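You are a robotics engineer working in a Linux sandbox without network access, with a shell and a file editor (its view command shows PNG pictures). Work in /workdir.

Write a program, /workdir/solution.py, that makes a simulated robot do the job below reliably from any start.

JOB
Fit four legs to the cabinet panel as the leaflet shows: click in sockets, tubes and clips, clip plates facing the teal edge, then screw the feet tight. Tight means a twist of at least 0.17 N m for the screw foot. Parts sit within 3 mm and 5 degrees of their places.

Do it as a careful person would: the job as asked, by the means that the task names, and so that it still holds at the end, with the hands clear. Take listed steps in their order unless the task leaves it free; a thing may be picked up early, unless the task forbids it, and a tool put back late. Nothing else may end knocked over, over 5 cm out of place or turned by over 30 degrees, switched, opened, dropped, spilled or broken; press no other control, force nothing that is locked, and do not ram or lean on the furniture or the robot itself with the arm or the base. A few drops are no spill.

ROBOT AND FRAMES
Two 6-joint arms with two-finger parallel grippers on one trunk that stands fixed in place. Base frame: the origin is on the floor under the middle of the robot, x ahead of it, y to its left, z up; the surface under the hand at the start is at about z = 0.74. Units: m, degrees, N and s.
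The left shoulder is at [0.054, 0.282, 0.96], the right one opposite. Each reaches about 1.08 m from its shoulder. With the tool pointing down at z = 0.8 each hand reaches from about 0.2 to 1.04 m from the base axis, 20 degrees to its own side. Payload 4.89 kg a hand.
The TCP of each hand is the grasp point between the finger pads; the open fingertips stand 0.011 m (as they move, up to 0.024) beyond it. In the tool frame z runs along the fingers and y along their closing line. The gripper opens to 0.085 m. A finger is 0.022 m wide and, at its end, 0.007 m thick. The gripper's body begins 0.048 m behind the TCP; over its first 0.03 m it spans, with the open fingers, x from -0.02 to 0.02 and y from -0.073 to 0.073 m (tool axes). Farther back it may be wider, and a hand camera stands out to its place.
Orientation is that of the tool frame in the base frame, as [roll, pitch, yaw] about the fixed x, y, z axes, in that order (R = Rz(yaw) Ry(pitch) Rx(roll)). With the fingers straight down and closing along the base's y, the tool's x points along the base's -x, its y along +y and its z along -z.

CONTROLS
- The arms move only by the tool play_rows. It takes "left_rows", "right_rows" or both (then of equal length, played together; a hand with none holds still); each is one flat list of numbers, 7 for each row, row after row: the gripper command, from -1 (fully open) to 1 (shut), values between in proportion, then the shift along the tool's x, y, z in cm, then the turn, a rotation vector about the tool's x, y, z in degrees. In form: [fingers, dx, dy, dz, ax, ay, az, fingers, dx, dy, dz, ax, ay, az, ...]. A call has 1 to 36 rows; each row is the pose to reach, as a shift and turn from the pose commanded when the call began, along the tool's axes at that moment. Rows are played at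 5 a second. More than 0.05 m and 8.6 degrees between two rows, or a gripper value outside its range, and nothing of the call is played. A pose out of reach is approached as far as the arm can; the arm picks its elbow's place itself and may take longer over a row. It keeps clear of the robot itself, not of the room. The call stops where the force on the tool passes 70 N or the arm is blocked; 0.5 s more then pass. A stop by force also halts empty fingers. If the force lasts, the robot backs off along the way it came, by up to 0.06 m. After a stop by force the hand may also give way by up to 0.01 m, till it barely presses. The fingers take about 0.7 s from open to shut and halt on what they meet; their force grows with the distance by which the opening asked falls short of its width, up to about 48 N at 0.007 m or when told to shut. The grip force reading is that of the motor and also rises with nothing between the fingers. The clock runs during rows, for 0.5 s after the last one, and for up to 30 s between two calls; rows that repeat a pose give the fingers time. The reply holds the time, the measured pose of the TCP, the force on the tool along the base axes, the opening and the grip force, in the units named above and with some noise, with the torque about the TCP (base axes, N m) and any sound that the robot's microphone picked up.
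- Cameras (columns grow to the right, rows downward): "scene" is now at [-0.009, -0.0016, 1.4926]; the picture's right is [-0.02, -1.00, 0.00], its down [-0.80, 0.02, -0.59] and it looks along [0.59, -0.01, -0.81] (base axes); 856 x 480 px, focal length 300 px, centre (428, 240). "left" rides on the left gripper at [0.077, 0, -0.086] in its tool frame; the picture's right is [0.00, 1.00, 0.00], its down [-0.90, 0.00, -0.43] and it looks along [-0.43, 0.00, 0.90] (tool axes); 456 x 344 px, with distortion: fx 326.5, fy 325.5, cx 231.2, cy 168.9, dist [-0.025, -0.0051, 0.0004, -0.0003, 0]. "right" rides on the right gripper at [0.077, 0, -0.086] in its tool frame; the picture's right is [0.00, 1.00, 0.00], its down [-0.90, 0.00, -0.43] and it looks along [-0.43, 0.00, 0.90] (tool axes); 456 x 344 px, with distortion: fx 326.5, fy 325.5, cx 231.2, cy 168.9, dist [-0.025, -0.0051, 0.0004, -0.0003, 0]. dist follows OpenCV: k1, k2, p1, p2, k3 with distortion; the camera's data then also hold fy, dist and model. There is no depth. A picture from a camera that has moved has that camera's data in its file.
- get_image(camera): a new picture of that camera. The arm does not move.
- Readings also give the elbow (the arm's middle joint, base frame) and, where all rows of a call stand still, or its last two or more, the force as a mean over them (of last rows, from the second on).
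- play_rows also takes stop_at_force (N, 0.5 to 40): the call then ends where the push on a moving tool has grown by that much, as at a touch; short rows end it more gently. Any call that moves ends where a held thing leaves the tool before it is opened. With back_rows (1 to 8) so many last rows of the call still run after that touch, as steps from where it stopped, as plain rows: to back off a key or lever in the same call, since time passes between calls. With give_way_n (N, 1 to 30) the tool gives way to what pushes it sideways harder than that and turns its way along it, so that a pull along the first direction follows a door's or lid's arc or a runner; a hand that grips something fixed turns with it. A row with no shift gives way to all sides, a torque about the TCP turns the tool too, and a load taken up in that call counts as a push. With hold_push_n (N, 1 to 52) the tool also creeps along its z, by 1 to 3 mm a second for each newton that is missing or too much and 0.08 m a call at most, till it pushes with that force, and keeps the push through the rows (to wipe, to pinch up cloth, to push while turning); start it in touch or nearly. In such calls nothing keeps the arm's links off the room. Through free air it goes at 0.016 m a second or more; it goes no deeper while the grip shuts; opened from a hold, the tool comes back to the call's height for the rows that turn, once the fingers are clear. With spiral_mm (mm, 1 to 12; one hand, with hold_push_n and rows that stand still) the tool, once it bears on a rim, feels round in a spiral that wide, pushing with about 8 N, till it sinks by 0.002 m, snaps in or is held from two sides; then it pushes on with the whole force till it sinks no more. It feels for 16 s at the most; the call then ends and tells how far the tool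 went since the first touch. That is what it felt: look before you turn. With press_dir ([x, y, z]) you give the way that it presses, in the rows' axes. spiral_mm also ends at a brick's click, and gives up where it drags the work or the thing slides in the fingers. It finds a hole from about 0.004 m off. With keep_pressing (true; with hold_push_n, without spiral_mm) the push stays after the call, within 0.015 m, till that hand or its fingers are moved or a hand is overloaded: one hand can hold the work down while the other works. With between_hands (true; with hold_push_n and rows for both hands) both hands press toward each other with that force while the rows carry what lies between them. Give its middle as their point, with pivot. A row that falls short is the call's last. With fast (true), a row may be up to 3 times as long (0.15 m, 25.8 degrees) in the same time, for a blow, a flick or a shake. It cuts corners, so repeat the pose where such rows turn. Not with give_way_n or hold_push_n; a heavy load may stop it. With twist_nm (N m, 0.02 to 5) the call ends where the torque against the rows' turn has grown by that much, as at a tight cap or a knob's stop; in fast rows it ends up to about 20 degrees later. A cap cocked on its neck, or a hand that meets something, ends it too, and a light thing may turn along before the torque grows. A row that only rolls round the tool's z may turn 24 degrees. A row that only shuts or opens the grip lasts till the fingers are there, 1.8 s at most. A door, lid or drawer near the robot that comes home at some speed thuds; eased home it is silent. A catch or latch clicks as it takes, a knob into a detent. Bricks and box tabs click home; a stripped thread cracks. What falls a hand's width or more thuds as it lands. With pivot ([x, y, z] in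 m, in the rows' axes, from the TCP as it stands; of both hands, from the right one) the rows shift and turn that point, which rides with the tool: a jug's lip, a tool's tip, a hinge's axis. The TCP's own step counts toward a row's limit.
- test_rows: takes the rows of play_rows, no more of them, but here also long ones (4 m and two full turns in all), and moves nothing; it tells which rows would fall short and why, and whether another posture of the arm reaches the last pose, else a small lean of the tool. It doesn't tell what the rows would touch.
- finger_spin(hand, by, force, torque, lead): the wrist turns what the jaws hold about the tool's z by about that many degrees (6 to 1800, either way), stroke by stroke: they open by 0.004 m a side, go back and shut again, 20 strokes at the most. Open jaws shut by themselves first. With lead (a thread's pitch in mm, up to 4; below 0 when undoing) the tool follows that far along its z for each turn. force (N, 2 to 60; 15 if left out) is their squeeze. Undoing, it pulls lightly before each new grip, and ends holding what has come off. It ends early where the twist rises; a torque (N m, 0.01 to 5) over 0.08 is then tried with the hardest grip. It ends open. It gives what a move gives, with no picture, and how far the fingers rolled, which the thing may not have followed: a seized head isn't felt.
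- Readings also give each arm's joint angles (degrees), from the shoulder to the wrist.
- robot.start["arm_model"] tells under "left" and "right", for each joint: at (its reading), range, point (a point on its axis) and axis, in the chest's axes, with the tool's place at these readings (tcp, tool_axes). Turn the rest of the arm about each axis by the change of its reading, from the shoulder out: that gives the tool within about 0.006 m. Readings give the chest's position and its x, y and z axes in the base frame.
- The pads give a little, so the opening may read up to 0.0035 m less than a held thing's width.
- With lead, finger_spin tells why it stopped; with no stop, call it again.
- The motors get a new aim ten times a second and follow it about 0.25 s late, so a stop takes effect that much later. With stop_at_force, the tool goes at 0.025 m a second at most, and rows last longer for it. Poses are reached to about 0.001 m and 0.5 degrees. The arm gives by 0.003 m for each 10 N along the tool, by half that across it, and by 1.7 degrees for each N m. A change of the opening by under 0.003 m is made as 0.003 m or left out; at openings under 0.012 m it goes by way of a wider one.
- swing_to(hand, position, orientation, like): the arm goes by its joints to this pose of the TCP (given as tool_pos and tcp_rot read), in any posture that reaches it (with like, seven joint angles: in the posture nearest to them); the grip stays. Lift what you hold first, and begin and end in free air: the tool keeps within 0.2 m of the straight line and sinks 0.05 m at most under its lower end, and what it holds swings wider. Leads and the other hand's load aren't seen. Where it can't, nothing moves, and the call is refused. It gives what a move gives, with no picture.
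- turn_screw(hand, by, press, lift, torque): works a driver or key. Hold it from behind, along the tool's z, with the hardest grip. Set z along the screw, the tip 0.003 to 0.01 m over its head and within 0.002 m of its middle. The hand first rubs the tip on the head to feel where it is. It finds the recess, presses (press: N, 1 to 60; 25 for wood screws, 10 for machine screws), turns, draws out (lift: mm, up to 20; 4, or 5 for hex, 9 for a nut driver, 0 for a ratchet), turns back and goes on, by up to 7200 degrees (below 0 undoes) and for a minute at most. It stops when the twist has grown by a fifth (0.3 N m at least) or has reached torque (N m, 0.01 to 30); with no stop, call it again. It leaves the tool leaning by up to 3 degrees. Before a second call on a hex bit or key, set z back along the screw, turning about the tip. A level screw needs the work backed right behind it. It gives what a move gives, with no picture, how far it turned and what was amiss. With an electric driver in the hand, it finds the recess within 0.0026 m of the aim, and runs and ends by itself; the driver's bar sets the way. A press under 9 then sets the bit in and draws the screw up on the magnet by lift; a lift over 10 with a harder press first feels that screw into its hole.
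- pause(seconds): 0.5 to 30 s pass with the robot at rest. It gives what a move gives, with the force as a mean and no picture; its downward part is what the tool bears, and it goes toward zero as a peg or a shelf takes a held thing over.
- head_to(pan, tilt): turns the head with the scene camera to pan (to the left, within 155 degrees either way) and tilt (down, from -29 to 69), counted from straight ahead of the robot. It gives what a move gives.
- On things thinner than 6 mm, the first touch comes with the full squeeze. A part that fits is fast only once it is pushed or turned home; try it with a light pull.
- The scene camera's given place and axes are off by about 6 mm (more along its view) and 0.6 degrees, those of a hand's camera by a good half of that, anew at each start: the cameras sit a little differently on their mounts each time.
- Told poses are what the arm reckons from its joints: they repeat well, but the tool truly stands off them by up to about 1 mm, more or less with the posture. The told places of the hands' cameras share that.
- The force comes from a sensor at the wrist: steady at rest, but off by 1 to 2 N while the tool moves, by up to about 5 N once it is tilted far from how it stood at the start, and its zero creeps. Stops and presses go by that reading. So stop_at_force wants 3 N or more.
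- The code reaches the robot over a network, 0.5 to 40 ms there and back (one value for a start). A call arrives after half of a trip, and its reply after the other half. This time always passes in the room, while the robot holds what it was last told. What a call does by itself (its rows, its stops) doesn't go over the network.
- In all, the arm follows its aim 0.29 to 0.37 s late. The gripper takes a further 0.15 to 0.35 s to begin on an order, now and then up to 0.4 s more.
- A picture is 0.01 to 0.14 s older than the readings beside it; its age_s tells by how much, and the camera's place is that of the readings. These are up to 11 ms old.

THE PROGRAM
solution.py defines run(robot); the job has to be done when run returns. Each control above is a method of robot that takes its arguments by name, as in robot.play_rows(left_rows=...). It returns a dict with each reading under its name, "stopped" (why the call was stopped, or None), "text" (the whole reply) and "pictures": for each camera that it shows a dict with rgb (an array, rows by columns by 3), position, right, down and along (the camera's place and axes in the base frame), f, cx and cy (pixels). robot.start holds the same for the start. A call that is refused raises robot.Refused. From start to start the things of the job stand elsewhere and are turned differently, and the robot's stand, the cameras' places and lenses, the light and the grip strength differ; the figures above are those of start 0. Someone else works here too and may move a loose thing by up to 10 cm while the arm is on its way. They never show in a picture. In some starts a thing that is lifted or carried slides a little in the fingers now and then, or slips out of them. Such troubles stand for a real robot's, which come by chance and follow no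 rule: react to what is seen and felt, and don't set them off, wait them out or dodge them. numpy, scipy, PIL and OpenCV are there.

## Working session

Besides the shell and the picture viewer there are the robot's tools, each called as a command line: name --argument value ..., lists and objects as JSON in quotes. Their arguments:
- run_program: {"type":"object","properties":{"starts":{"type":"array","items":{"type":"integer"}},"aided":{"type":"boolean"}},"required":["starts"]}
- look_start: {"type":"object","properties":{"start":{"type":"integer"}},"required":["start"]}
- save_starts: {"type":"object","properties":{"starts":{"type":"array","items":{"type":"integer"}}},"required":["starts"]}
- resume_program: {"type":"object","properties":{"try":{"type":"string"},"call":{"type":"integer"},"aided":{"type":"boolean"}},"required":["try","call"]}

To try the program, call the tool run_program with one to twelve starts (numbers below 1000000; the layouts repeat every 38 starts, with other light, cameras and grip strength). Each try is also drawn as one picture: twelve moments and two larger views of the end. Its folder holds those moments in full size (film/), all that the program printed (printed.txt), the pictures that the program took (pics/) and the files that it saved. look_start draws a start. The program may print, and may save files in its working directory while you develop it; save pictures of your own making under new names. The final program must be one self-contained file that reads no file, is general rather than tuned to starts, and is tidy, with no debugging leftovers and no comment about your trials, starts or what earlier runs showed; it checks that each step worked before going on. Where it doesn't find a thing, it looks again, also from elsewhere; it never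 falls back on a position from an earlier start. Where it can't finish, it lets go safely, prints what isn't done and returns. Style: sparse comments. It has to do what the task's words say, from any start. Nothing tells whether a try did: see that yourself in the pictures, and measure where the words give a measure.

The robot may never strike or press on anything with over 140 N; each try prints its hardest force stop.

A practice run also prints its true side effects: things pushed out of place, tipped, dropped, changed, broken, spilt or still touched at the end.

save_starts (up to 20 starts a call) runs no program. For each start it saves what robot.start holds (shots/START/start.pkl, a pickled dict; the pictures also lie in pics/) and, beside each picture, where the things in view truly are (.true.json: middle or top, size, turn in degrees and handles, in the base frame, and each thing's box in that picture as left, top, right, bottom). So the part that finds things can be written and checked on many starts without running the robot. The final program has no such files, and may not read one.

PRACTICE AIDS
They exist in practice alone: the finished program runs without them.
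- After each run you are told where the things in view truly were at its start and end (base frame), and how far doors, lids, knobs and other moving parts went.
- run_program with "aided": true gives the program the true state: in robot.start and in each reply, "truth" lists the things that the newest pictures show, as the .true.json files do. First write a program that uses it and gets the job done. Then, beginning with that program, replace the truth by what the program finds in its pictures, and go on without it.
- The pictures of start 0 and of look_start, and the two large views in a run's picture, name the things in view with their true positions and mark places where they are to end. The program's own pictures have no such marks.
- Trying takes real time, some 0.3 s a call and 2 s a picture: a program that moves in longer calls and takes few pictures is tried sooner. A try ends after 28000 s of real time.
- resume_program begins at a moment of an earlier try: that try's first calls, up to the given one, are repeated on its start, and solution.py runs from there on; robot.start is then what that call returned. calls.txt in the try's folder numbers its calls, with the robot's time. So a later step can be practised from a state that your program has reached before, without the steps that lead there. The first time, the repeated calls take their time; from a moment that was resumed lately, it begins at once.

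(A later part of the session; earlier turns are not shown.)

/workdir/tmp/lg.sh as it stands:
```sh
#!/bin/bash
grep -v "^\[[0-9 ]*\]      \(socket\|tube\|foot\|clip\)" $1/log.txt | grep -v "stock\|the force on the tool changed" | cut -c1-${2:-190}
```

```bash
cd /workdir; tmp/lg.sh runs/021_start0 200 | awk '/STEP tube 0/{c=1} /STEP tube 1/{c=0} /STEP foot 0/{c=1} c||/TROUBLE|SLID|SPIRAL|BLOCK|test_rows|seen.*clip/' | grep -v "fresh\|  gap\|snap"| head -110
```

```text
[73 111] TROUBLE the socket slipped out of the left hand
[88 134] TROUBLE the socket can't be handed over
[110 172] TROUBLE the socket can't be handed over
[228 351] STEP tube 0
[236 366] pick right tube [ 529. -292.  790.] tilt 0 score 0.14 | tube err [ 0.8  0.3 -0.5] tilt 0 cost 0.044 lean 0.0 w 0.044 tilt 0.002
[245 378]    held right 1 tube [514. 120. 851.] tilt 0 score 0.77 | tube err [ 1.3  0.6 -0.8] tilt 1  shift [ 0.1  0.  -0.1] turn [-0.1  0.3  0. ] true shift [ 1.5  0.2 -1. ]
[245 378] aim right 0 (array([0.441, 0.689]), np.float64(0.18414471899176965))
[248 384]    touch [ -0.27    0.045 -19.904] [-0.3  0.4  0.4]
[249 387]    push 24 [0.795 0.71  0.699] [-2.1 -1.8 23.2] False
[250 390]    push 38 [1.567 1.091 0.3  ] [-4.5 -4.1 38.3] False
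[260 402] legs [0, 1, 2, 3] [0.188 0.374 0.304 0.211] [-0.584  0.729  0.   ] -0.144 [0.17, 0.15, 0.16, 0.17]
[260 402]    seen ('tube [479. 100. 801.] tilt 0 score 0.17 | tube err [-1.3  0.4 -1. ] tilt 0', 0.0)
[422 659]    seen ('clip [479. 101. 806.] tilt 0 score -0.02 | tube err [-6.2  0.7  5. ] tilt 0', 0.0)
[455 712] STEP foot 0
[465 731] pick left foot [609. 385. 774.] tilt 0 score 0.20 | foot err [-0.3 -0.6 -0.5] tilt 0 cost 0.88 lean 0.0 w 0.065 tilt 0.001
[474 743]    held left 1 foot [438.  90. 891.] tilt 0 score 0.71 | foot err [-0.7 -0.2  0.5] tilt 1  shift [-0.3  0.  -0.2] turn [-0.1  0.1  0. ] true shift [0.5 0.  0.3]
[474 743] aim left 0 (array([ 1.431, -0.158]), np.float64(0.07955582862563648))
[477 748]    touch [ -0.408   0.199 -12.934] [-0.1 -0.1  0.8]
[478 751]    push 6 [-0.359  0.327  9.066] [-1.1  0.5  5.8] False
[483 756]       sight 0 foot [480. 101. 838.] tilt 0 score 0.01 | foot err [-0.3  1.  -9. ] tilt 0
[483 756]       sight 1 tube [ 481. -110.  801.] tilt 0 score -0.02 | tube err [-1.3 -0.3 -0. ] tilt 0
[483 756]       sight 1 tube [ 479. -109.  801.] tilt 0 score -0.01 | tube err [-3.1  1.   0. ] tilt 0
[483 756] legs [0, 1, 2, 3] [2.639 1.04  1.96  1.487] [-0.033  0.876  0.   ] -0.497 [0.08, -0.01, 0.15, 0.11]
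[483 756]       sight 0 foot [480. 101. 838.] tilt 0 score 0.01 | foot err [-0.5  1.2 -9. ] tilt 0
[483 756]    seen ('foot [477. 103. 838.] tilt 0 score 0.08 | foot err [-3.3  2.7 -9. ] tilt 0', 0.0)
[493 775]    stroke 330.233 [-0.63 -0.04  0.02] [-3.   3.7  2.4] [ 0.001 -0.     0.006]
[502 790]    stroke 660.302 [-0.08  0.03  0.02] [ 0.1 -3.4  3.7] [ 0.002 -0.     0.005]
[511 806]    stroke 990.232 [-0.08  0.    0.01] [0.  0.6 0.8] [ 0.002 -0.     0.001]
[518 817]    call stopped in row 6 (left hand): the torque grew by the amount asked; the commanded pose is now the measured one []
[518 817]    stroke 1068.235 [-0.12 -0.01 -0.21] [0.6 1.9 0.7] [ 0.002 -0.     0.001]
[519 818]      twist 0.22
[520 819]      twist 0.26
[521 820]      twist 0.29
[525 826]    proud -0.3
[529 830]       sight 1 tube [ 477. -109.  801.] tilt 0 score -0.06 | tube err [ 0.3  0.2 -0. ] tilt 0
[529 830]       sight 1 tube [ 475. -111.  801.] tilt 0 score -0.01 | tube err [-1.8 -2.  -0. ] tilt 0
[529 830]       sight 2 tube [ 624. -111.  801.] tilt 0 score 0.05 | tube err [ 1.5  1.1 -0. ] tilt 0
[529 830] legs [0, 1, 2, 3] [0.847 3.018 1.436 0.827] [-0.118 -1.881  0.   ] -1.345 [0.12, -0.01, 0.05, 0.14]
[529 830] legs (0, 1, 2) [1.177 2.753 1.638] [-0.34  -2.055  0.   ] -1.31 [0.12, -0.01, 0.05]
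[532 833]       sight 1 tube [ 476. -109.  801.] tilt 0 score 0.02 | tube err [-0.9  0.4 -0. ] tilt 0
[532 833] legs [0, 1, 2, 3] [0.321 0.368 0.324 0.386] [-0.077  0.162  0.   ] -0.403 [0.1, 0.02, 0.18, 0.17]
[532 833] STEP foot 1
[540 841] pick left foot [625. 287. 775.] tilt 0 score 0.17 | foot err [ 0.1  0.5 -0. ] tilt 0 cost 0.748 lean 0.0 w 0.065 tilt 0.241
[549 853]    held left 1 foot [510. -88. 891.] tilt 0 score 0.78 | foot err [-0.   0.4  0.5] tilt 2  shift [-0.2 -0.  -0.4] turn [-0.1 -0.1  0. ] true shift [-0.  -0.3  0.1]
[549 853] aim left 1 (array([0.674, 0.437]), np.float64(0.08080483115590142))
[552 858]    touch [ -0.178  -0.372 -12.271] [-0.5  1.   2. ]
[553 861]    push 6 [-0.154 -0.33   9.729] [-0.7 -1.4  5.5] False
[558 866]       sight 1 foot [ 477. -110.  838.] tilt 0 score -0.08 | foot err [ 0.6 -2.1 -9. ] tilt 0
[558 866]       sight 1 foot [ 477. -110.  838.] tilt 0 score -0.06 | foot err [ 0.6 -2.3 -9. ] tilt 0
[558 866] legs [0, 2, 3] [0.56  0.522 0.367] [ 0.201 -0.334  0.   ] 0.063 [0.12, 0.14, 0.15]
[561 869]       sight 1 foot [ 476. -110.  838.] tilt 0 score -0.17 | foot err [ 0.5 -2.  -9. ] tilt 0
[561 869]       sight 1 foot [ 474. -116.  838.] tilt 0 score -0.13 | foot err [-2.  -8.1 -9. ] tilt 0
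[561 869] legs [0, 2, 3] [0.217 0.346 0.165] [-0.392  0.343  0.   ] -0.126 [0.06, 0.19, 0.16]
[561 869]       sight 1 foot [ 477. -110.  838.] tilt 0 score -0.17 | foot err [ 0.5 -1.9 -9. ] tilt 0
[561 869]       sight 1 foot [ 475. -117.  838.] tilt 0 score -0.14 | foot err [-0.9 -8.6 -9. ] tilt 0
[561 869]    seen None
[561 869] TROUBLE the foot isn't seen in its place
[571 886] pick right foot [ 738. -360.  762.] tilt 179 score 0.14 | foot err [-0.9 -0.2  0.8] tilt 180 cost 5.038 lean 165.0 w 0.033 tilt 14.671
[580 900]    held right 1 foot [380.   1. 954.] tilt 66 score 0.74 | foot err [ 0.  -1.  -0.5] tilt 67  shift [-0.6  0.  -0.2] turn [-0.2  0.   0.1] true shift [-0.3  0.8  0.6]
[580 900] handover [ 0.399 -0.02   0.95 ] z [-0.668  0.726  0.16 ] [ 0.706 -0.43  -0.563] lean 15.0
[584 906]    held right 2 foot [380.   1. 955.] tilt 66 score 0.74 | foot err [ 0.4 -1.4 -0.1] tilt 67  shift [ 0.3 -0.  -0.4] turn [ 0.   0.2 -0. ] true shift [0.1 0.6 0.9]
[594 924]    held left 1 foot [ 437. -119.  890.] tilt 0 score 0.78 | foot err [-0.8 -0.5 -0.9] tilt 1  shift [-0.8 -0.  -0.3] turn [0.  0.2 0. ] true shift [ 0.4 -0.3 -1. ]
[594 924]       sight 1 tube [ 474. -109.  801.] tilt 0 score -0.24 | tube err [-2.2 -1.5  0. ] tilt 0
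[594 924]       sight 1 tube [ 474. -120.  801.] tilt 0 score -0.12 | tube err [ -1.8 -11.9   0. ] tilt 0
[594 924] aim left 1 None
[597 926]       sight 1 tube [ 475. -111.  801.] tilt 0 score -0.16 | tube err [-0.5 -2.7  0. ] tilt 0
[597 926]       sight 1 tube [ 464. -120.  801.] tilt 0 score -0.15 | clip err [ -6.8 -11.7  -5. ] tilt 0
[597 926] legs [0, 2, 3] [0.392 0.163 0.243] [-0.091  0.847  0.   ] 0.046 [0.11, 0.09, 0.16]
[600 929]       sight 1 tube [ 476. -107.  801.] tilt 0 score -0.10 | tube err [-0.2  0.7 -0. ] tilt 0
[600 929]       sight 1 tube [ 475. -108.  801.] tilt 0 score -0.09 | tube err [-0.8  0.  -0. ] tilt 0
[600 929] legs [0, 2, 3] [0.404 0.233 0.184] [0.062 0.024 0.   ] 0.024 [0.14, 0.14, 0.11]
[603 932]    held left 1 foot [ 436. -107.  890.] tilt 0 score 0.73 | foot err [-1.1 -0.2 -0.9] tilt 1  shift [-0.1 -0.   0.1] turn [ 0.  0. -0.] true shift [ 1.2 -0.2 -0.5]
[603 932]       sight 1 tube [ 472. -108.  801.] tilt 0 score -0.24 | tube err [-3.6 -0.3  0. ] tilt 0
[603 932]       sight 1 tube [ 468. -117.  801.] tilt 0 score -0.13 | clip err [-2.7 -8.8 -5. ] tilt 0
[603 932] aim left 1 None
[606 935]       sight 1 tube [ 479. -104.  801.] tilt 0 score -0.27 | tube err [ 3.2  3.6 -0. ] tilt 0
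[606 935]       sight 1 tube [487. -94. 801.] tilt 0 score -0.13 | tube err [11.3 14.2 -0. ] tilt 0
[606 935] legs [0, 2, 3] [0.28  0.082 0.198] [ 0.059 -0.229  0.   ] 0.08 [0.1, 0.14, 0.1]
[609 938]       sight 1 tube [ 481. -109.  801.] tilt 0 score -0.22 | tube err [ 4.6 -0.5 -0. ] tilt 0
[609 938]       sight 1 tube [486. -94. 801.] tilt 0 score -0.15 | tube err [ 9.9 14.4 -0. ] tilt 0
[609 938] legs [0, 2, 3] [0.236 0.229 0.123] [ 0.256 -0.195  0.   ] -0.061 [0.19, 0.17, 0.2]
[612 941]    held left 1 foot [ 438. -118.  890.] tilt 0 score 0.79 | foot err [-1.2 -0.2 -0.9] tilt 1  shift [-0.1 -0.  -0. ] turn [ 0. -0.  0.] true shift [ 1.3  0.1 -0.6]
[612 941]       sight 1 tube [ 473. -110.  801.] tilt 0 score -0.23 | tube err [-2.6 -2.2  0. ] tilt 0
[612 941]       sight 1 tube [ 474. -120.  801.] tilt 0 score -0.11 | tube err [ -2.  -11.5   0. ] tilt 0
[612 941] aim left 1 None
[615 943]       sight 1 tube [ 477. -110.  801.] tilt 0 score -0.15 | tube err [ 1.4 -2.3  0. ] tilt 0
[615 943]       sight 1 tube [ 464. -120.  801.] tilt 0 score -0.12 | clip err [ -7.  -12.3  -5. ] tilt 0
[615 943] legs [0, 2, 3] [0.279 0.112 0.208] [-0.051 -0.277  0.   ] -0.026 [0.1, 0.09, 0.16]
[618 946]       sight 1 tube [ 477. -106.  801.] tilt 0 score -0.14 | tube err [ 0.6  1.7 -0. ] tilt 0
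[618 946]       sight 1 tube [ 475. -108.  801.] tilt 0 score -0.09 | tube err [-1.  -0.4 -0. ] tilt 0
[618 946] legs [0, 2, 3] [0.327 0.394 0.348] [0.013 0.46  0.   ] 0.022 [0.14, 0.14, 0.12]
[618 946] TROUBLE the foot can't be brought to its place
[639 987] pick right foot [ 537. -460.  758.] tilt 59 score 0.05 | foot err [-0.6 -0.2  0.1] tilt 59 cost 2.526 lean 30.0 w 0.065 tilt 28.748
[648 999]    held right 1 foot [ 512. -128.  891.] tilt 0 score 0.82 | foot err [-0.4 -0.2  1.4] tilt 1  shift [-0.7  0.1 -0.5] turn [-0.2 -0.2  0.1] true shift [-0.2  0.5  0.8]
[648 999]       sight 1 tube [ 476. -108.  801.] tilt 0 score -0.31 | tube err [-0.5  0.   0. ] tilt 0
[648 999]       sight 1 tube [ 469. -106.  801.] tilt 0 score -0.31 | clip err [-1.8  1.5 -5. ] tilt 0
[648 999] aim right 1 None
[651 1002]       sight 1 tube [ 474. -107.  801.] tilt 0 score -0.30 | tube err [-1.5  1.4  0. ] tilt 0
[651 1002]       sight 1 tube [ 472. -105.  801.] tilt 0 score -0.23 | tube err [-3.9  3.4  0. ] tilt 0
[651 1002] legs [0, 2, 3] [0.901 0.627 1.05 ] [-0.476 -0.723  0.   ] 0.41 [0.13, 0.16, 0.2]
[654 1005]       sight 1 tube [ 476. -107.  801.] tilt 0 score -0.16 | tube err [-0.4  0.6 -0. ] tilt 0
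[654 1005]       sight 1 tube [ 476. -107.  801.] tilt 0 score -0.16 | tube err [-0.4  0.6 -0. ] tilt 0
[654 1005] legs [0, 2, 3] [0.38  0.388 0.762] [-0.765  0.213  0.   ] -0.306 [0.17, 0.17, 0.21]
[657 1009]    held right 1 foot [ 486. -148.  889.] tilt 0 score 0.83 | foot err [-0.2  0.   1.3] tilt 1  shift [0. 0. 0.] turn [-0.1 -0.1  0.1] true shift [0.6 0.2 1.2]
[657 1009]       sight 1 tube [ 477. -110.  801.] tilt 0 score -0.39 | tube err [ 0.5 -1.8  0. ] tilt 0
[657 1009]       sight 1 tube [483. -96. 801.] tilt 0 score -0.30 | tube err [ 7.2 12.4 -0. ] tilt 0
[657 1009] aim right 1 None
[660 1013]       sight 0 foot [481. 102. 838.] tilt 0 score -0.06 | foot err [-0.4  0.2 -0. ] tilt 0
[660 1013]       sight 0 foot [481. 102. 838.] tilt 0 score -0.05 | foot err [-0.4  0.1 -0. ] tilt 0
[660 1013]       sight 1 tube [ 474. -107.  801.] tilt 0 score -0.33 | tube err [-1.8  0.5  0. ] tilt 0
```

```bash
cd /workdir; awk -F'[][ ]' '$2>=250 && $2<=258' runs/021_start0/log.txt | cut -c1-200; sed -n 250,258p runs/021_start0/calls.txt | tr '\n' ';'; echo; tmp/lg.sh runs/021_start0 200 | awk -F'[][ ]' '$2>=60 && $2<=150' | grep -v "fresh\|  gap\|snap" | head -40;  tmp/lg.sh runs/021_start0 200 | awk -F'[][ ]' '$2>=400 && $2<=455' | grep "push\|press\|touch\|snap"
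```

```text
[250 390]    push 38 [1.567 1.091 0.3  ] [-4.5 -4.1 38.3] False
[254 396]    call stopped in row 3 (right hand): the force on the tool changed by as much as was asked; the commanded pose now l []
250 390.1 s play_rows;251 392.2 s play_rows;252 393.8 s play_rows;253 395.2 s play_rows;254 396.3 s play_rows;255 397.4 s play_rows;256 398.6 s play_rows;257 400.0 s play_rows;258 400.1 s test_rows;
[62 96] pick left socket [442. 360. 773.] tilt 0 score 0.20 | socket err [ 0.5  0.6 -0.4] tilt 0 cost 0.036 lean 0.0 w 0.054 tilt 0.005
[71 107]    held left 1 socket [508. 128. 807.] tilt 0 score 0.74 | socket err [ 0.6  0.6 -0.5] tilt 0  shift [-0.3 -0.  -0. ] turn [-0.1  0.2  0. ] true shift [ 0.6 -0.  -0.5]
[71 107] aim left 0 (array([0.63 , 0.293]), 0.0)
[72 109]    call stopped in row 3 (left hand): the held thing left the tool; the commanded pose is now the measured one []
[73 111] TROUBLE the socket slipped out of the left hand
[82 125] pick left socket [392. 207. 771.] tilt 0 score 0.19 | socket err [ 0.9  0.5 -0.2] tilt 0 cost 0.044 lean 0.0 w 0.054 tilt 0.002
[88 134] TROUBLE the socket can't be handed over
[104 163] pick right socket [ 360. -361.  759.] tilt 1 score 0.18 | socket err [ 0.2  0.  -0.2] tilt 0 cost 0.27 lean 0.0 w 0.054 tilt 0.865
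[110 172] TROUBLE the socket can't be handed over
[126 199] pick left socket [479. 100. 774.] tilt 0 score 0.19 | socket err [ 0.4 -0.1 -1. ] tilt 1 cost 0.042 lean 0.0 w 0.054 tilt 0.005
[135 209]    held left 1 socket [508. 128. 807.] tilt 0 score 0.75 | socket err [ 1.5  0.4 -0.6] tilt 1  shift [-0.4  0.  -0.3] turn [0.  0.2 0. ] true shift [ 1.   0.8 -0.9]
[135 209] aim left 0 (array([0.677, 0.328]), 0.0)
[138 214]    touch [-0.045 -0.29  -3.715] [ 1.6 -0.5 -1.8]
[139 217]    push 24 [ 0.688 -0.109  0.585] [-4.7  3.  18.8] True
[144 222] legs [0, 1, 2, 3] [0.093 0.113 0.089 0.121] [ 0.445 -0.298  0.   ] -0.223 [0.11, 0.0, 0.0, 0.0]
[144 222]    seen ('socket [480. 100. 765.] tilt 0 score 0.11 | socket err [ 0.7 -0.3 -1. ] tilt 1', 0.0)
[144 222] STEP socket 1
[406 636]    touch [ -0.223  -0.02  -40.257] [-0.7  0.6  1.5]
[407 639]    push 20 [ 0.042 -0.075  1.346] [-4.5  2.6 18.5] False
[412 647]    press 30 [ 0.471 -0.639 -0.281] [-4.5  0.9 29.9] False
[413 650]    call  ['heard: snap, snap']
[413 650]    press 42 [-0.029 -0.139 -1.081] [-9.8  5.7 43.2] True
[445 699]    touch [-0.091 -0.177 -1.722] [-0.5  0.2 -0.6]
[447 704]    call  ['heard: snap']
[447 704]    push 20 [-0.59   0.566 -0.121] [-8.4  0.1 21.1] True
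```

```bash
cd /workdir; wc -l src/*.py; cat src/a_base.py src/b_shapes.py
```

```text
   113 src/a_base.py
   143 src/a_old.py
   182 src/b_shapes.py
   240 src/c_vision.py
   236 src/d_parts.py
    82 src/dev.py
    59 src/e_world.py
   218 src/f_arm.py
   220 src/g_cell.py
   158 src/h_grips.py
   377 src/i_job.py
  2028 total
import copy
import functools
import itertools

import cv2
import numpy as np
from numpy.lib.stride_tricks import sliding_window_view
from scipy import ndimage
from scipy.optimize import least_squares
from scipy.spatial.transform import Rotation

UP = np.array([0.0, 0.0, 1.0])
DOWN = np.diag([-1.0, 1.0, -1.0])
OPEN = 0.085
TABLE = 0.74
BEHIND, AHEAD, ASIDE = -0.16, 1.0, 1.0
PANEL_TOP = TABLE + 0.018
HOLES = np.array([[-0.105, -0.0725, 0], [0.105, -0.0725, 0], [0.105, 0.0725, 0], [-0.105, 0.0725, 0]])


class Trouble(Exception):
    pass


def unit(v):
    v = np.asarray(v, float)
    return v / np.maximum(np.linalg.norm(v, axis=-1, keepdims=True), 1e-12)


def turn(vector):
    return Rotation.from_rotvec(vector, degrees=True).as_matrix()


def turn_of(matrix):
    return Rotation.from_matrix(matrix).as_rotvec(degrees=True)


def yawed(angle):
    return turn([0, 0, angle])


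def heading(angle):
    return np.array([np.cos(np.radians(angle)), np.sin(np.radians(angle)), 0.0])


def wrap(angle):
    return (angle + 180.0) % 360.0 - 180.0


def angle_between(a, b):
    return float(np.degrees(np.arccos(np.clip(unit(a) @ unit(b), -1, 1))))


def across(axis):
    u = unit(np.cross(axis, UP if abs(axis[2]) < 0.9 else [0.0, 1.0, 0.0]))
    return u, np.cross(axis, u)


def tip_reach(opening):
    """How far the fingertips stand beyond the TCP."""
    return min(0.024, np.sqrt(0.05715 ** 2 - (opening / 2 - 0.005) ** 2) - 0.032)


class Kinematics:
    """Closed-form model of one arm in its elbow-up posture; angles in degrees."""

    def __init__(self, model, chest):
        point, axis = np.array(model["point"]) + chest, np.array(model["axis"])
        self.base, self.sign = point[0], np.sign(axis[0, 2])
        flat = point - np.outer((point - self.base) @ axis[1], axis[1])
        self.upper = np.linalg.norm(flat[3] - flat[1])
        self.fore = np.linalg.norm(flat[4] - flat[3])
        self.offset = (point[5] - self.base) @ axis[1]
        self.wrist = abs((point[6] - point[5]) @ axis[5])
        self.tool = abs((np.array(model["tcp"]) + chest - point[5]) @ axis[6])
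        self.limits = np.delete(np.array(model["range"]), 2, axis=0)
        self.limits[4] = 12.0, 168.0

    def inverse(self, p, R):
        """Joint angles for poses, and the least margin to a joint's limit or to the elbow going too far back."""
        p, R = np.reshape(p, (-1, 3)), np.reshape(R, (-1, 3, 3))
        z = R[:, :, 2]
        w = p - self.tool * z - self.base
        far = np.maximum(np.hypot(w[:, 0], w[:, 1]), abs(self.offset) + 1e-6)
        pan = np.arctan2(w[:, 1], w[:, 0]) - np.arcsin(self.offset / far)
        out = np.stack([np.cos(pan), np.sin(pan), 0 * pan], 1)
        side = np.cross(UP, out)
        a = unit(np.cross(z, side))
        r, h = ((w - self.wrist * a) * out).sum(1), (w - self.wrist * a)[:, 2]
        cos = (r * r + h * h - self.upper ** 2 - self.fore ** 2) / (2 * self.upper * self.fore)
        elbow = np.arccos(np.clip(cos, -1, 1))
        lift = np.arctan2(r, h) - np.arctan2(self.fore * np.sin(elbow), self.upper + self.fore * np.cos(elbow))
        pitch = np.arctan2(-a[:, 2], (a * out).sum(1))
        swing = np.arccos(np.clip(self.sign * (z * side).sum(1), -1, 1))
        roll = np.arctan2((np.cross(-a, R[:, :, 0]) * z).sum(1), (-a * R[:, :, 0]).sum(1))
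        q = np.degrees(np.stack([self.sign * pan, lift, elbow, lift + elbow - pitch, swing, self.sign * roll], 1))
        rear = self.base[0] + self.upper * np.sin(lift) * out[:, 0] + np.minimum(1.4 * self.offset * side[:, 0], 0)
        return q, np.c_[q - self.limits[:, 0], self.limits[:, 1] - q, 200 * (rear - BEHIND)].min(1)

    def forward(self, q):
        """Tool poses and the joints' places (shoulder, elbow, wrists) for joint angles."""
        pan, lift, elbow, bend, swing, roll = np.radians(np.reshape(q, (-1, 6))).T[:, :, None]
        out = np.hstack([np.cos(pan), self.sign * np.sin(pan), 0 * pan])
        side = np.cross(UP, out)
        ray = lambda t: np.sin(t) * out + np.cos(t) * UP
        knee = self.base + self.upper * ray(lift)
        first = knee + self.fore * ray(lift + elbow)
        second = first + self.offset * side
        a = ray(lift + elbow - bend + np.pi / 2)
        third = second + self.wrist * a
        z = self.sign * np.cos(swing) * side + np.sin(swing) * np.cross(side, a)
        x = -np.cos(roll) * a - self.sign * np.sin(roll) * np.cross(z, a)
        return third + self.tool * z, np.stack([x, np.cross(z, x), z], 2), np.stack([knee, first, second, third], 1)
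from a_base import *  # DEV

INNER, OUTLINE, MARK = range(3)


def box_distance(points, half):
    d = np.abs(points) - half
    return np.linalg.norm(np.maximum(d, 0), axis=-1) + np.minimum(d.max(-1), 0)


def corners(low, high):
    return np.array([[x, y, z] for x in (low[0], high[0]) for y in (low[1], high[1]) for z in (low[2], high[2])])


def grid(xs, ys, zs):
    return np.stack(np.meshgrid(xs, ys, zs, indexing="ij"), -1).reshape(-1, 3)


def circle(radius, height, count):
    a = np.arange(count) * 2 * np.pi / count
    return np.stack([radius * np.cos(a), radius * np.sin(a), np.full(count, float(height))], 1)


class Shape:
    """A part turned about its z (up when fitted), in mm from its lower end; the first ring is its telltale mark."""

    def __init__(self, name, tone, outline, rings, walls, lumps, blocks=()):
        self.name, self.tone = name, tone
        outline = np.array(outline, float)
        self.half, self.radius = outline[:, 1].max() / 2000, outline[:, 0].max() / 1000
        place = lambda rows: [np.reshape(row, (-1, 2)) / 1000 - [0, self.half] for row in rows]
        self.walls = place(walls)
        self.blocks = [(np.array(low) / 1000, np.array(high) / 1000) for low, high in blocks]
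        solid = np.zeros((400, 800), np.uint8)
        for sign in (1, -1):
            cv2.fillPoly(solid, [np.round(outline * [4 * sign, 4] + [400, 40]).astype(np.int32)], 1)
        field = ndimage.distance_transform_edt(1 - solid) - ndimage.distance_transform_edt(solid)
        self.field = (field[:, 400:] / 4000).astype(np.float32)
        points, tangents = [], []
        for r, z in place([rings])[0]:
            points.append(circle(r, z, int(r * 2000)))
            tangents.append(unit(np.cross(UP, points[-1])))
        self.marked = len(points[0])
        self.lumps = [np.vstack([circle(r, z, 20) for r, z in lump]) for lump in place(lumps)]
        if outline[:, 0].min() > 0:
            rims = np.stack([circle(r, z, 12) for r, z in place([outline])[0]], 1)
            self.lumps = [np.vstack([rims[k - 1], rims[k]]) for k in range(12)]
        for low, high in self.blocks:
            self.lumps.append(corners(low, high))
            for a, b in itertools.combinations(self.lumps[-1], 2):
                if np.count_nonzero(a != b) == 1:
                    n = int(np.linalg.norm(b - a) / 0.003) + 1
                    points.append(a + (np.arange(n)[:, None] + 0.5) / n * (b - a))
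                    tangents.append(np.tile(unit(b - a), (n, 1)))
        self.points, self.tangents = np.vstack(points), np.vstack(tangents)
        self.hull = np.vstack(self.lumps)
        self.cuts = np.cumsum([len(lump) for lump in self.lumps])[:-1]
        self.size = np.linalg.norm(self.hull, axis=1).max()

    def distance(self, points):
        col = np.hypot(points[..., 0], points[..., 1]) * 4000
        row = (points[..., 2] + self.half) * 4000 + 40
        c, r = np.minimum(col, 399), np.clip(row, 0, 399)
        d = self.field[(r + 0.5).astype(int), (c + 0.5).astype(int)] + np.hypot(col - c, row - r) / 4000
        for low, high in self.blocks:
            d = np.minimum(d, box_distance(points - (low + high) / 2, (high - low) / 2))
        return d

    def edges(self, eye, stride=1):
        """Edge points seen from eye, their sideways directions, and their kinds."""
        points, tangents = [self.points], [self.tangents]
        far, bearing = max(np.hypot(eye[0], eye[1]), 1e-6), np.arctan2(eye[1], eye[0])
        for (r0, z0), (r1, z1) in self.walls:
            cos = (r0 + (r1 - r0) * (eye[2] - z0) / (z1 - z0)) / far
            n = int((z1 - z0) / 0.002) + 1
            for a in bearing + np.arccos(cos) * np.array([1, -1]) if abs(cos) < 0.97 else ():
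                low, high = (np.array([r * np.cos(a), r * np.sin(a), z]) for r, z in ((r0, z0), (r1, z1)))
                points.append(low + (np.arange(n)[:, None] + 0.5) / n * (high - low))
                tangents.append(np.tile(unit(high - low), (n, 1)))
        points, tangents = np.vstack(points)[::stride], np.vstack(tangents)[::stride]
        ray = unit(eye - points)
        side = np.cross(ray, tangents)
        steps = np.geomspace(0.0012, 2 * self.size, 22)[:, None, None]
        seen = (self.distance(points + steps * ray).min(0) > -0.0005) & (np.linalg.norm(side, axis=1) > 0.3)
        points, ray, side = points[seen], ray[seen], unit(side[seen])
        steps = np.r_[-steps[::2], np.zeros((1, 1, 1)), steps[::2]]
        free = [self.distance(points + s * 0.0012 * side + steps * ray).min(0) > 0 for s in (1, -1)]
        kind = np.where(free[0] != free[1], OUTLINE, np.where(np.flatnonzero(seen) * stride < self.marked, MARK, INNER))
        inward = np.where(kind == MARK, (side * points)[:, :2].sum(1) < 0, free[1])
        return points, np.where(inward[:, None], -side, side), kind


SOCKET = Shape("socket", "dark",
               outline=[(0, 0), (5.8, 0), (7, 1.5), (7, 11.8), (28, 11.8), (28, 15.7), (20.6, 15.7), (19.8, 38),
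                        (17.5, 38), (15.2, 35.5), (15.2, 18), (0, 18)],
               rings=[(17.5, 38), (5.8, 0.4), (28, 11.8), (28, 15.7), (20.7, 15.8), (19.8, 38), (15.2, 35.5), (15.1, 18)],
               walls=[[(7, 1.5), (7, 11.8)], [(28, 11.8), (28, 15.7)], [(20.1, 30), (19.8, 38)]],
               lumps=[[(7, 0), (7, 12)], [(28, 12), (28, 15.5)], [(23, 15.5), (19.8, 38)]])
TUBE = Shape("tube", "blue",
             outline=[(0, 0), (13.8, 0), (15, 1.5), (15, 31), (17.8, 31), (17.8, 34), (15, 34), (15, 75), (14, 76),
                      (12, 76), (12, 62), (0, 62)],
             rings=[(12, 76), (14.4, 0.5), (17.8, 31), (17.8, 34), (14.2, 75.8)],
             walls=[[(15, 2), (15, 30)], [(17.8, 31), (17.8, 34)], [(15, 35), (15, 75)]],
             lumps=[[(15, 0), (15, 76)], [(18, 31), (18, 34)]])
FOOT = Shape("foot", "dark",
             outline=[(0, 0), (7.7, 0), (9.3, 1.5), (9.3, 22.5), (15.3, 22.5), (15.3, 27.5), (22, 27.5), (25.5, 30.2),
                      (25.5, 40.5), (23.7, 42), (20, 42), (18, 40.5), (0, 40.5)],
             rings=[(19.3, 40.8), (7.7, 0.3), (15.3, 22.5), (25.5, 30.2), (25.5, 40.5), (23.7, 42)],
             walls=[[(9.3, 1.5), (9.3, 22.5)], [(15.3, 22.5), (15.3, 26.5)], [(25.5, 30.2), (25.5, 40.5)]],
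             lumps=[[(9, 0), (9, 23)], [(15, 23), (15, 28)], [(22, 27.5), (25.5, 30.2)], [(25.5, 30.2), (25.5, 42)]])
CLIP = Shape("clip", "yellow",
             outline=[(15.7, 0), (19.5, 0), (19.5, 18), (15.7, 18)],
             rings=[(15.7, 18), (19.5, 0), (19.5, 18), (15.7, 0)],
             walls=[[(19.5, 0), (19.5, 18)]],
             lumps=[],
             blocks=[((18, -6, -7), (27.5, 6, 7)), ((27.5, -17.5, -9), (30.5, 17.5, 9))])
SHAPES = SOCKET, TUBE, CLIP, FOOT


class Part:
    """A shape at a pose; below the level floor it is hidden in its seat."""

    def __init__(self, shape, p, R, score=0.0, floor=-np.inf):
        self.shape, self.p, self.R, self.score, self.floor = shape, np.array(p, float), R, score, floor

    @property
    def axis(self):
        return self.R[:, 2]

    def placed(self, points):
        return self.p + points @ self.R.T

    def distance(self, points):
        return self.shape.distance((points - self.p) @ self.R)

    def carried(self, p, R):
        return Part(self.shape, p + R @ self.p, R @ self.R, self.score)

    def seen_from(self, p, R):
        return self.carried(-R.T @ p, R.T)


def frame_of(axis):
    return np.stack([*across(unit(axis)), unit(axis)], 1)


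def hand_lumps(opening):
    """Convex pieces of the fingers and their links, in the tool's frame."""
    h, t = opening / 2, tip_reach(opening)
    link = [(h + 0.001, t - 0.040), (h + 0.014, t - 0.040), (h + 0.032, t - 0.048), (0.069, -0.076), (0.069, -0.09),
            (0.007, -0.08)]
    lumps = [corners(*box) for box in hand_boxes(opening)[:2]]
    lumps.append(np.array([[x, y, z] for x in (-0.0195, 0.0195) for y, z in link]))
    return lumps + [lump * [1, -1, 1] for lump in lumps]


def hand_boxes(opening):
    """Boxes round one finger, the body and the camera; the other half of the hand mirrors them in y."""
    h, t = opening / 2, tip_reach(opening)
    return np.array([[(-0.011, h, t - 0.038), (0.011, h + 0.0075, t)],
                     [(-0.008, h + 0.007, t - 0.042), (0.008, h + 0.0135, t - 0.006)],
                     [(-0.0195, h, t - 0.055), (0.0195, min(h + 0.034, 0.073), t - 0.040)],
                     [(-0.0195, 0, t - 0.075), (0.0195, min(h + 0.047, 0.073), t - 0.055)],
                     [(-0.0195, 0, -0.098), (0.0195, 0.072, t - 0.075)],
                     [(-0.055, 0, -0.12), (0.0375, 0.022, -0.08)],
                     [(0.0375, 0, -0.125), (0.099, 0.017, -0.079)]])


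@functools.lru_cache(64)
def hand_points(opening):
    points = []
    for k, (low, high) in enumerate(hand_boxes(opening)):
        counts = np.ceil((high - low) / (0.008 if k < 2 else 0.018)).astype(int) + 1
        inside = grid(*map(np.linspace, low, high, counts))
        points.append(inside[(np.isclose(inside, high) | np.isclose(inside, low) & (low != 0)).any(1)])
    points = np.vstack(points)
    return np.vstack([points, points * [1, -1, 1]])


def hand_distance(points, opening):
    points = np.where([False, True, False], np.abs(points), points)
    return np.min([box_distance(points - (low + high) / 2, (high - low) / 2) for low, high in hand_boxes(opening)], 0)
```

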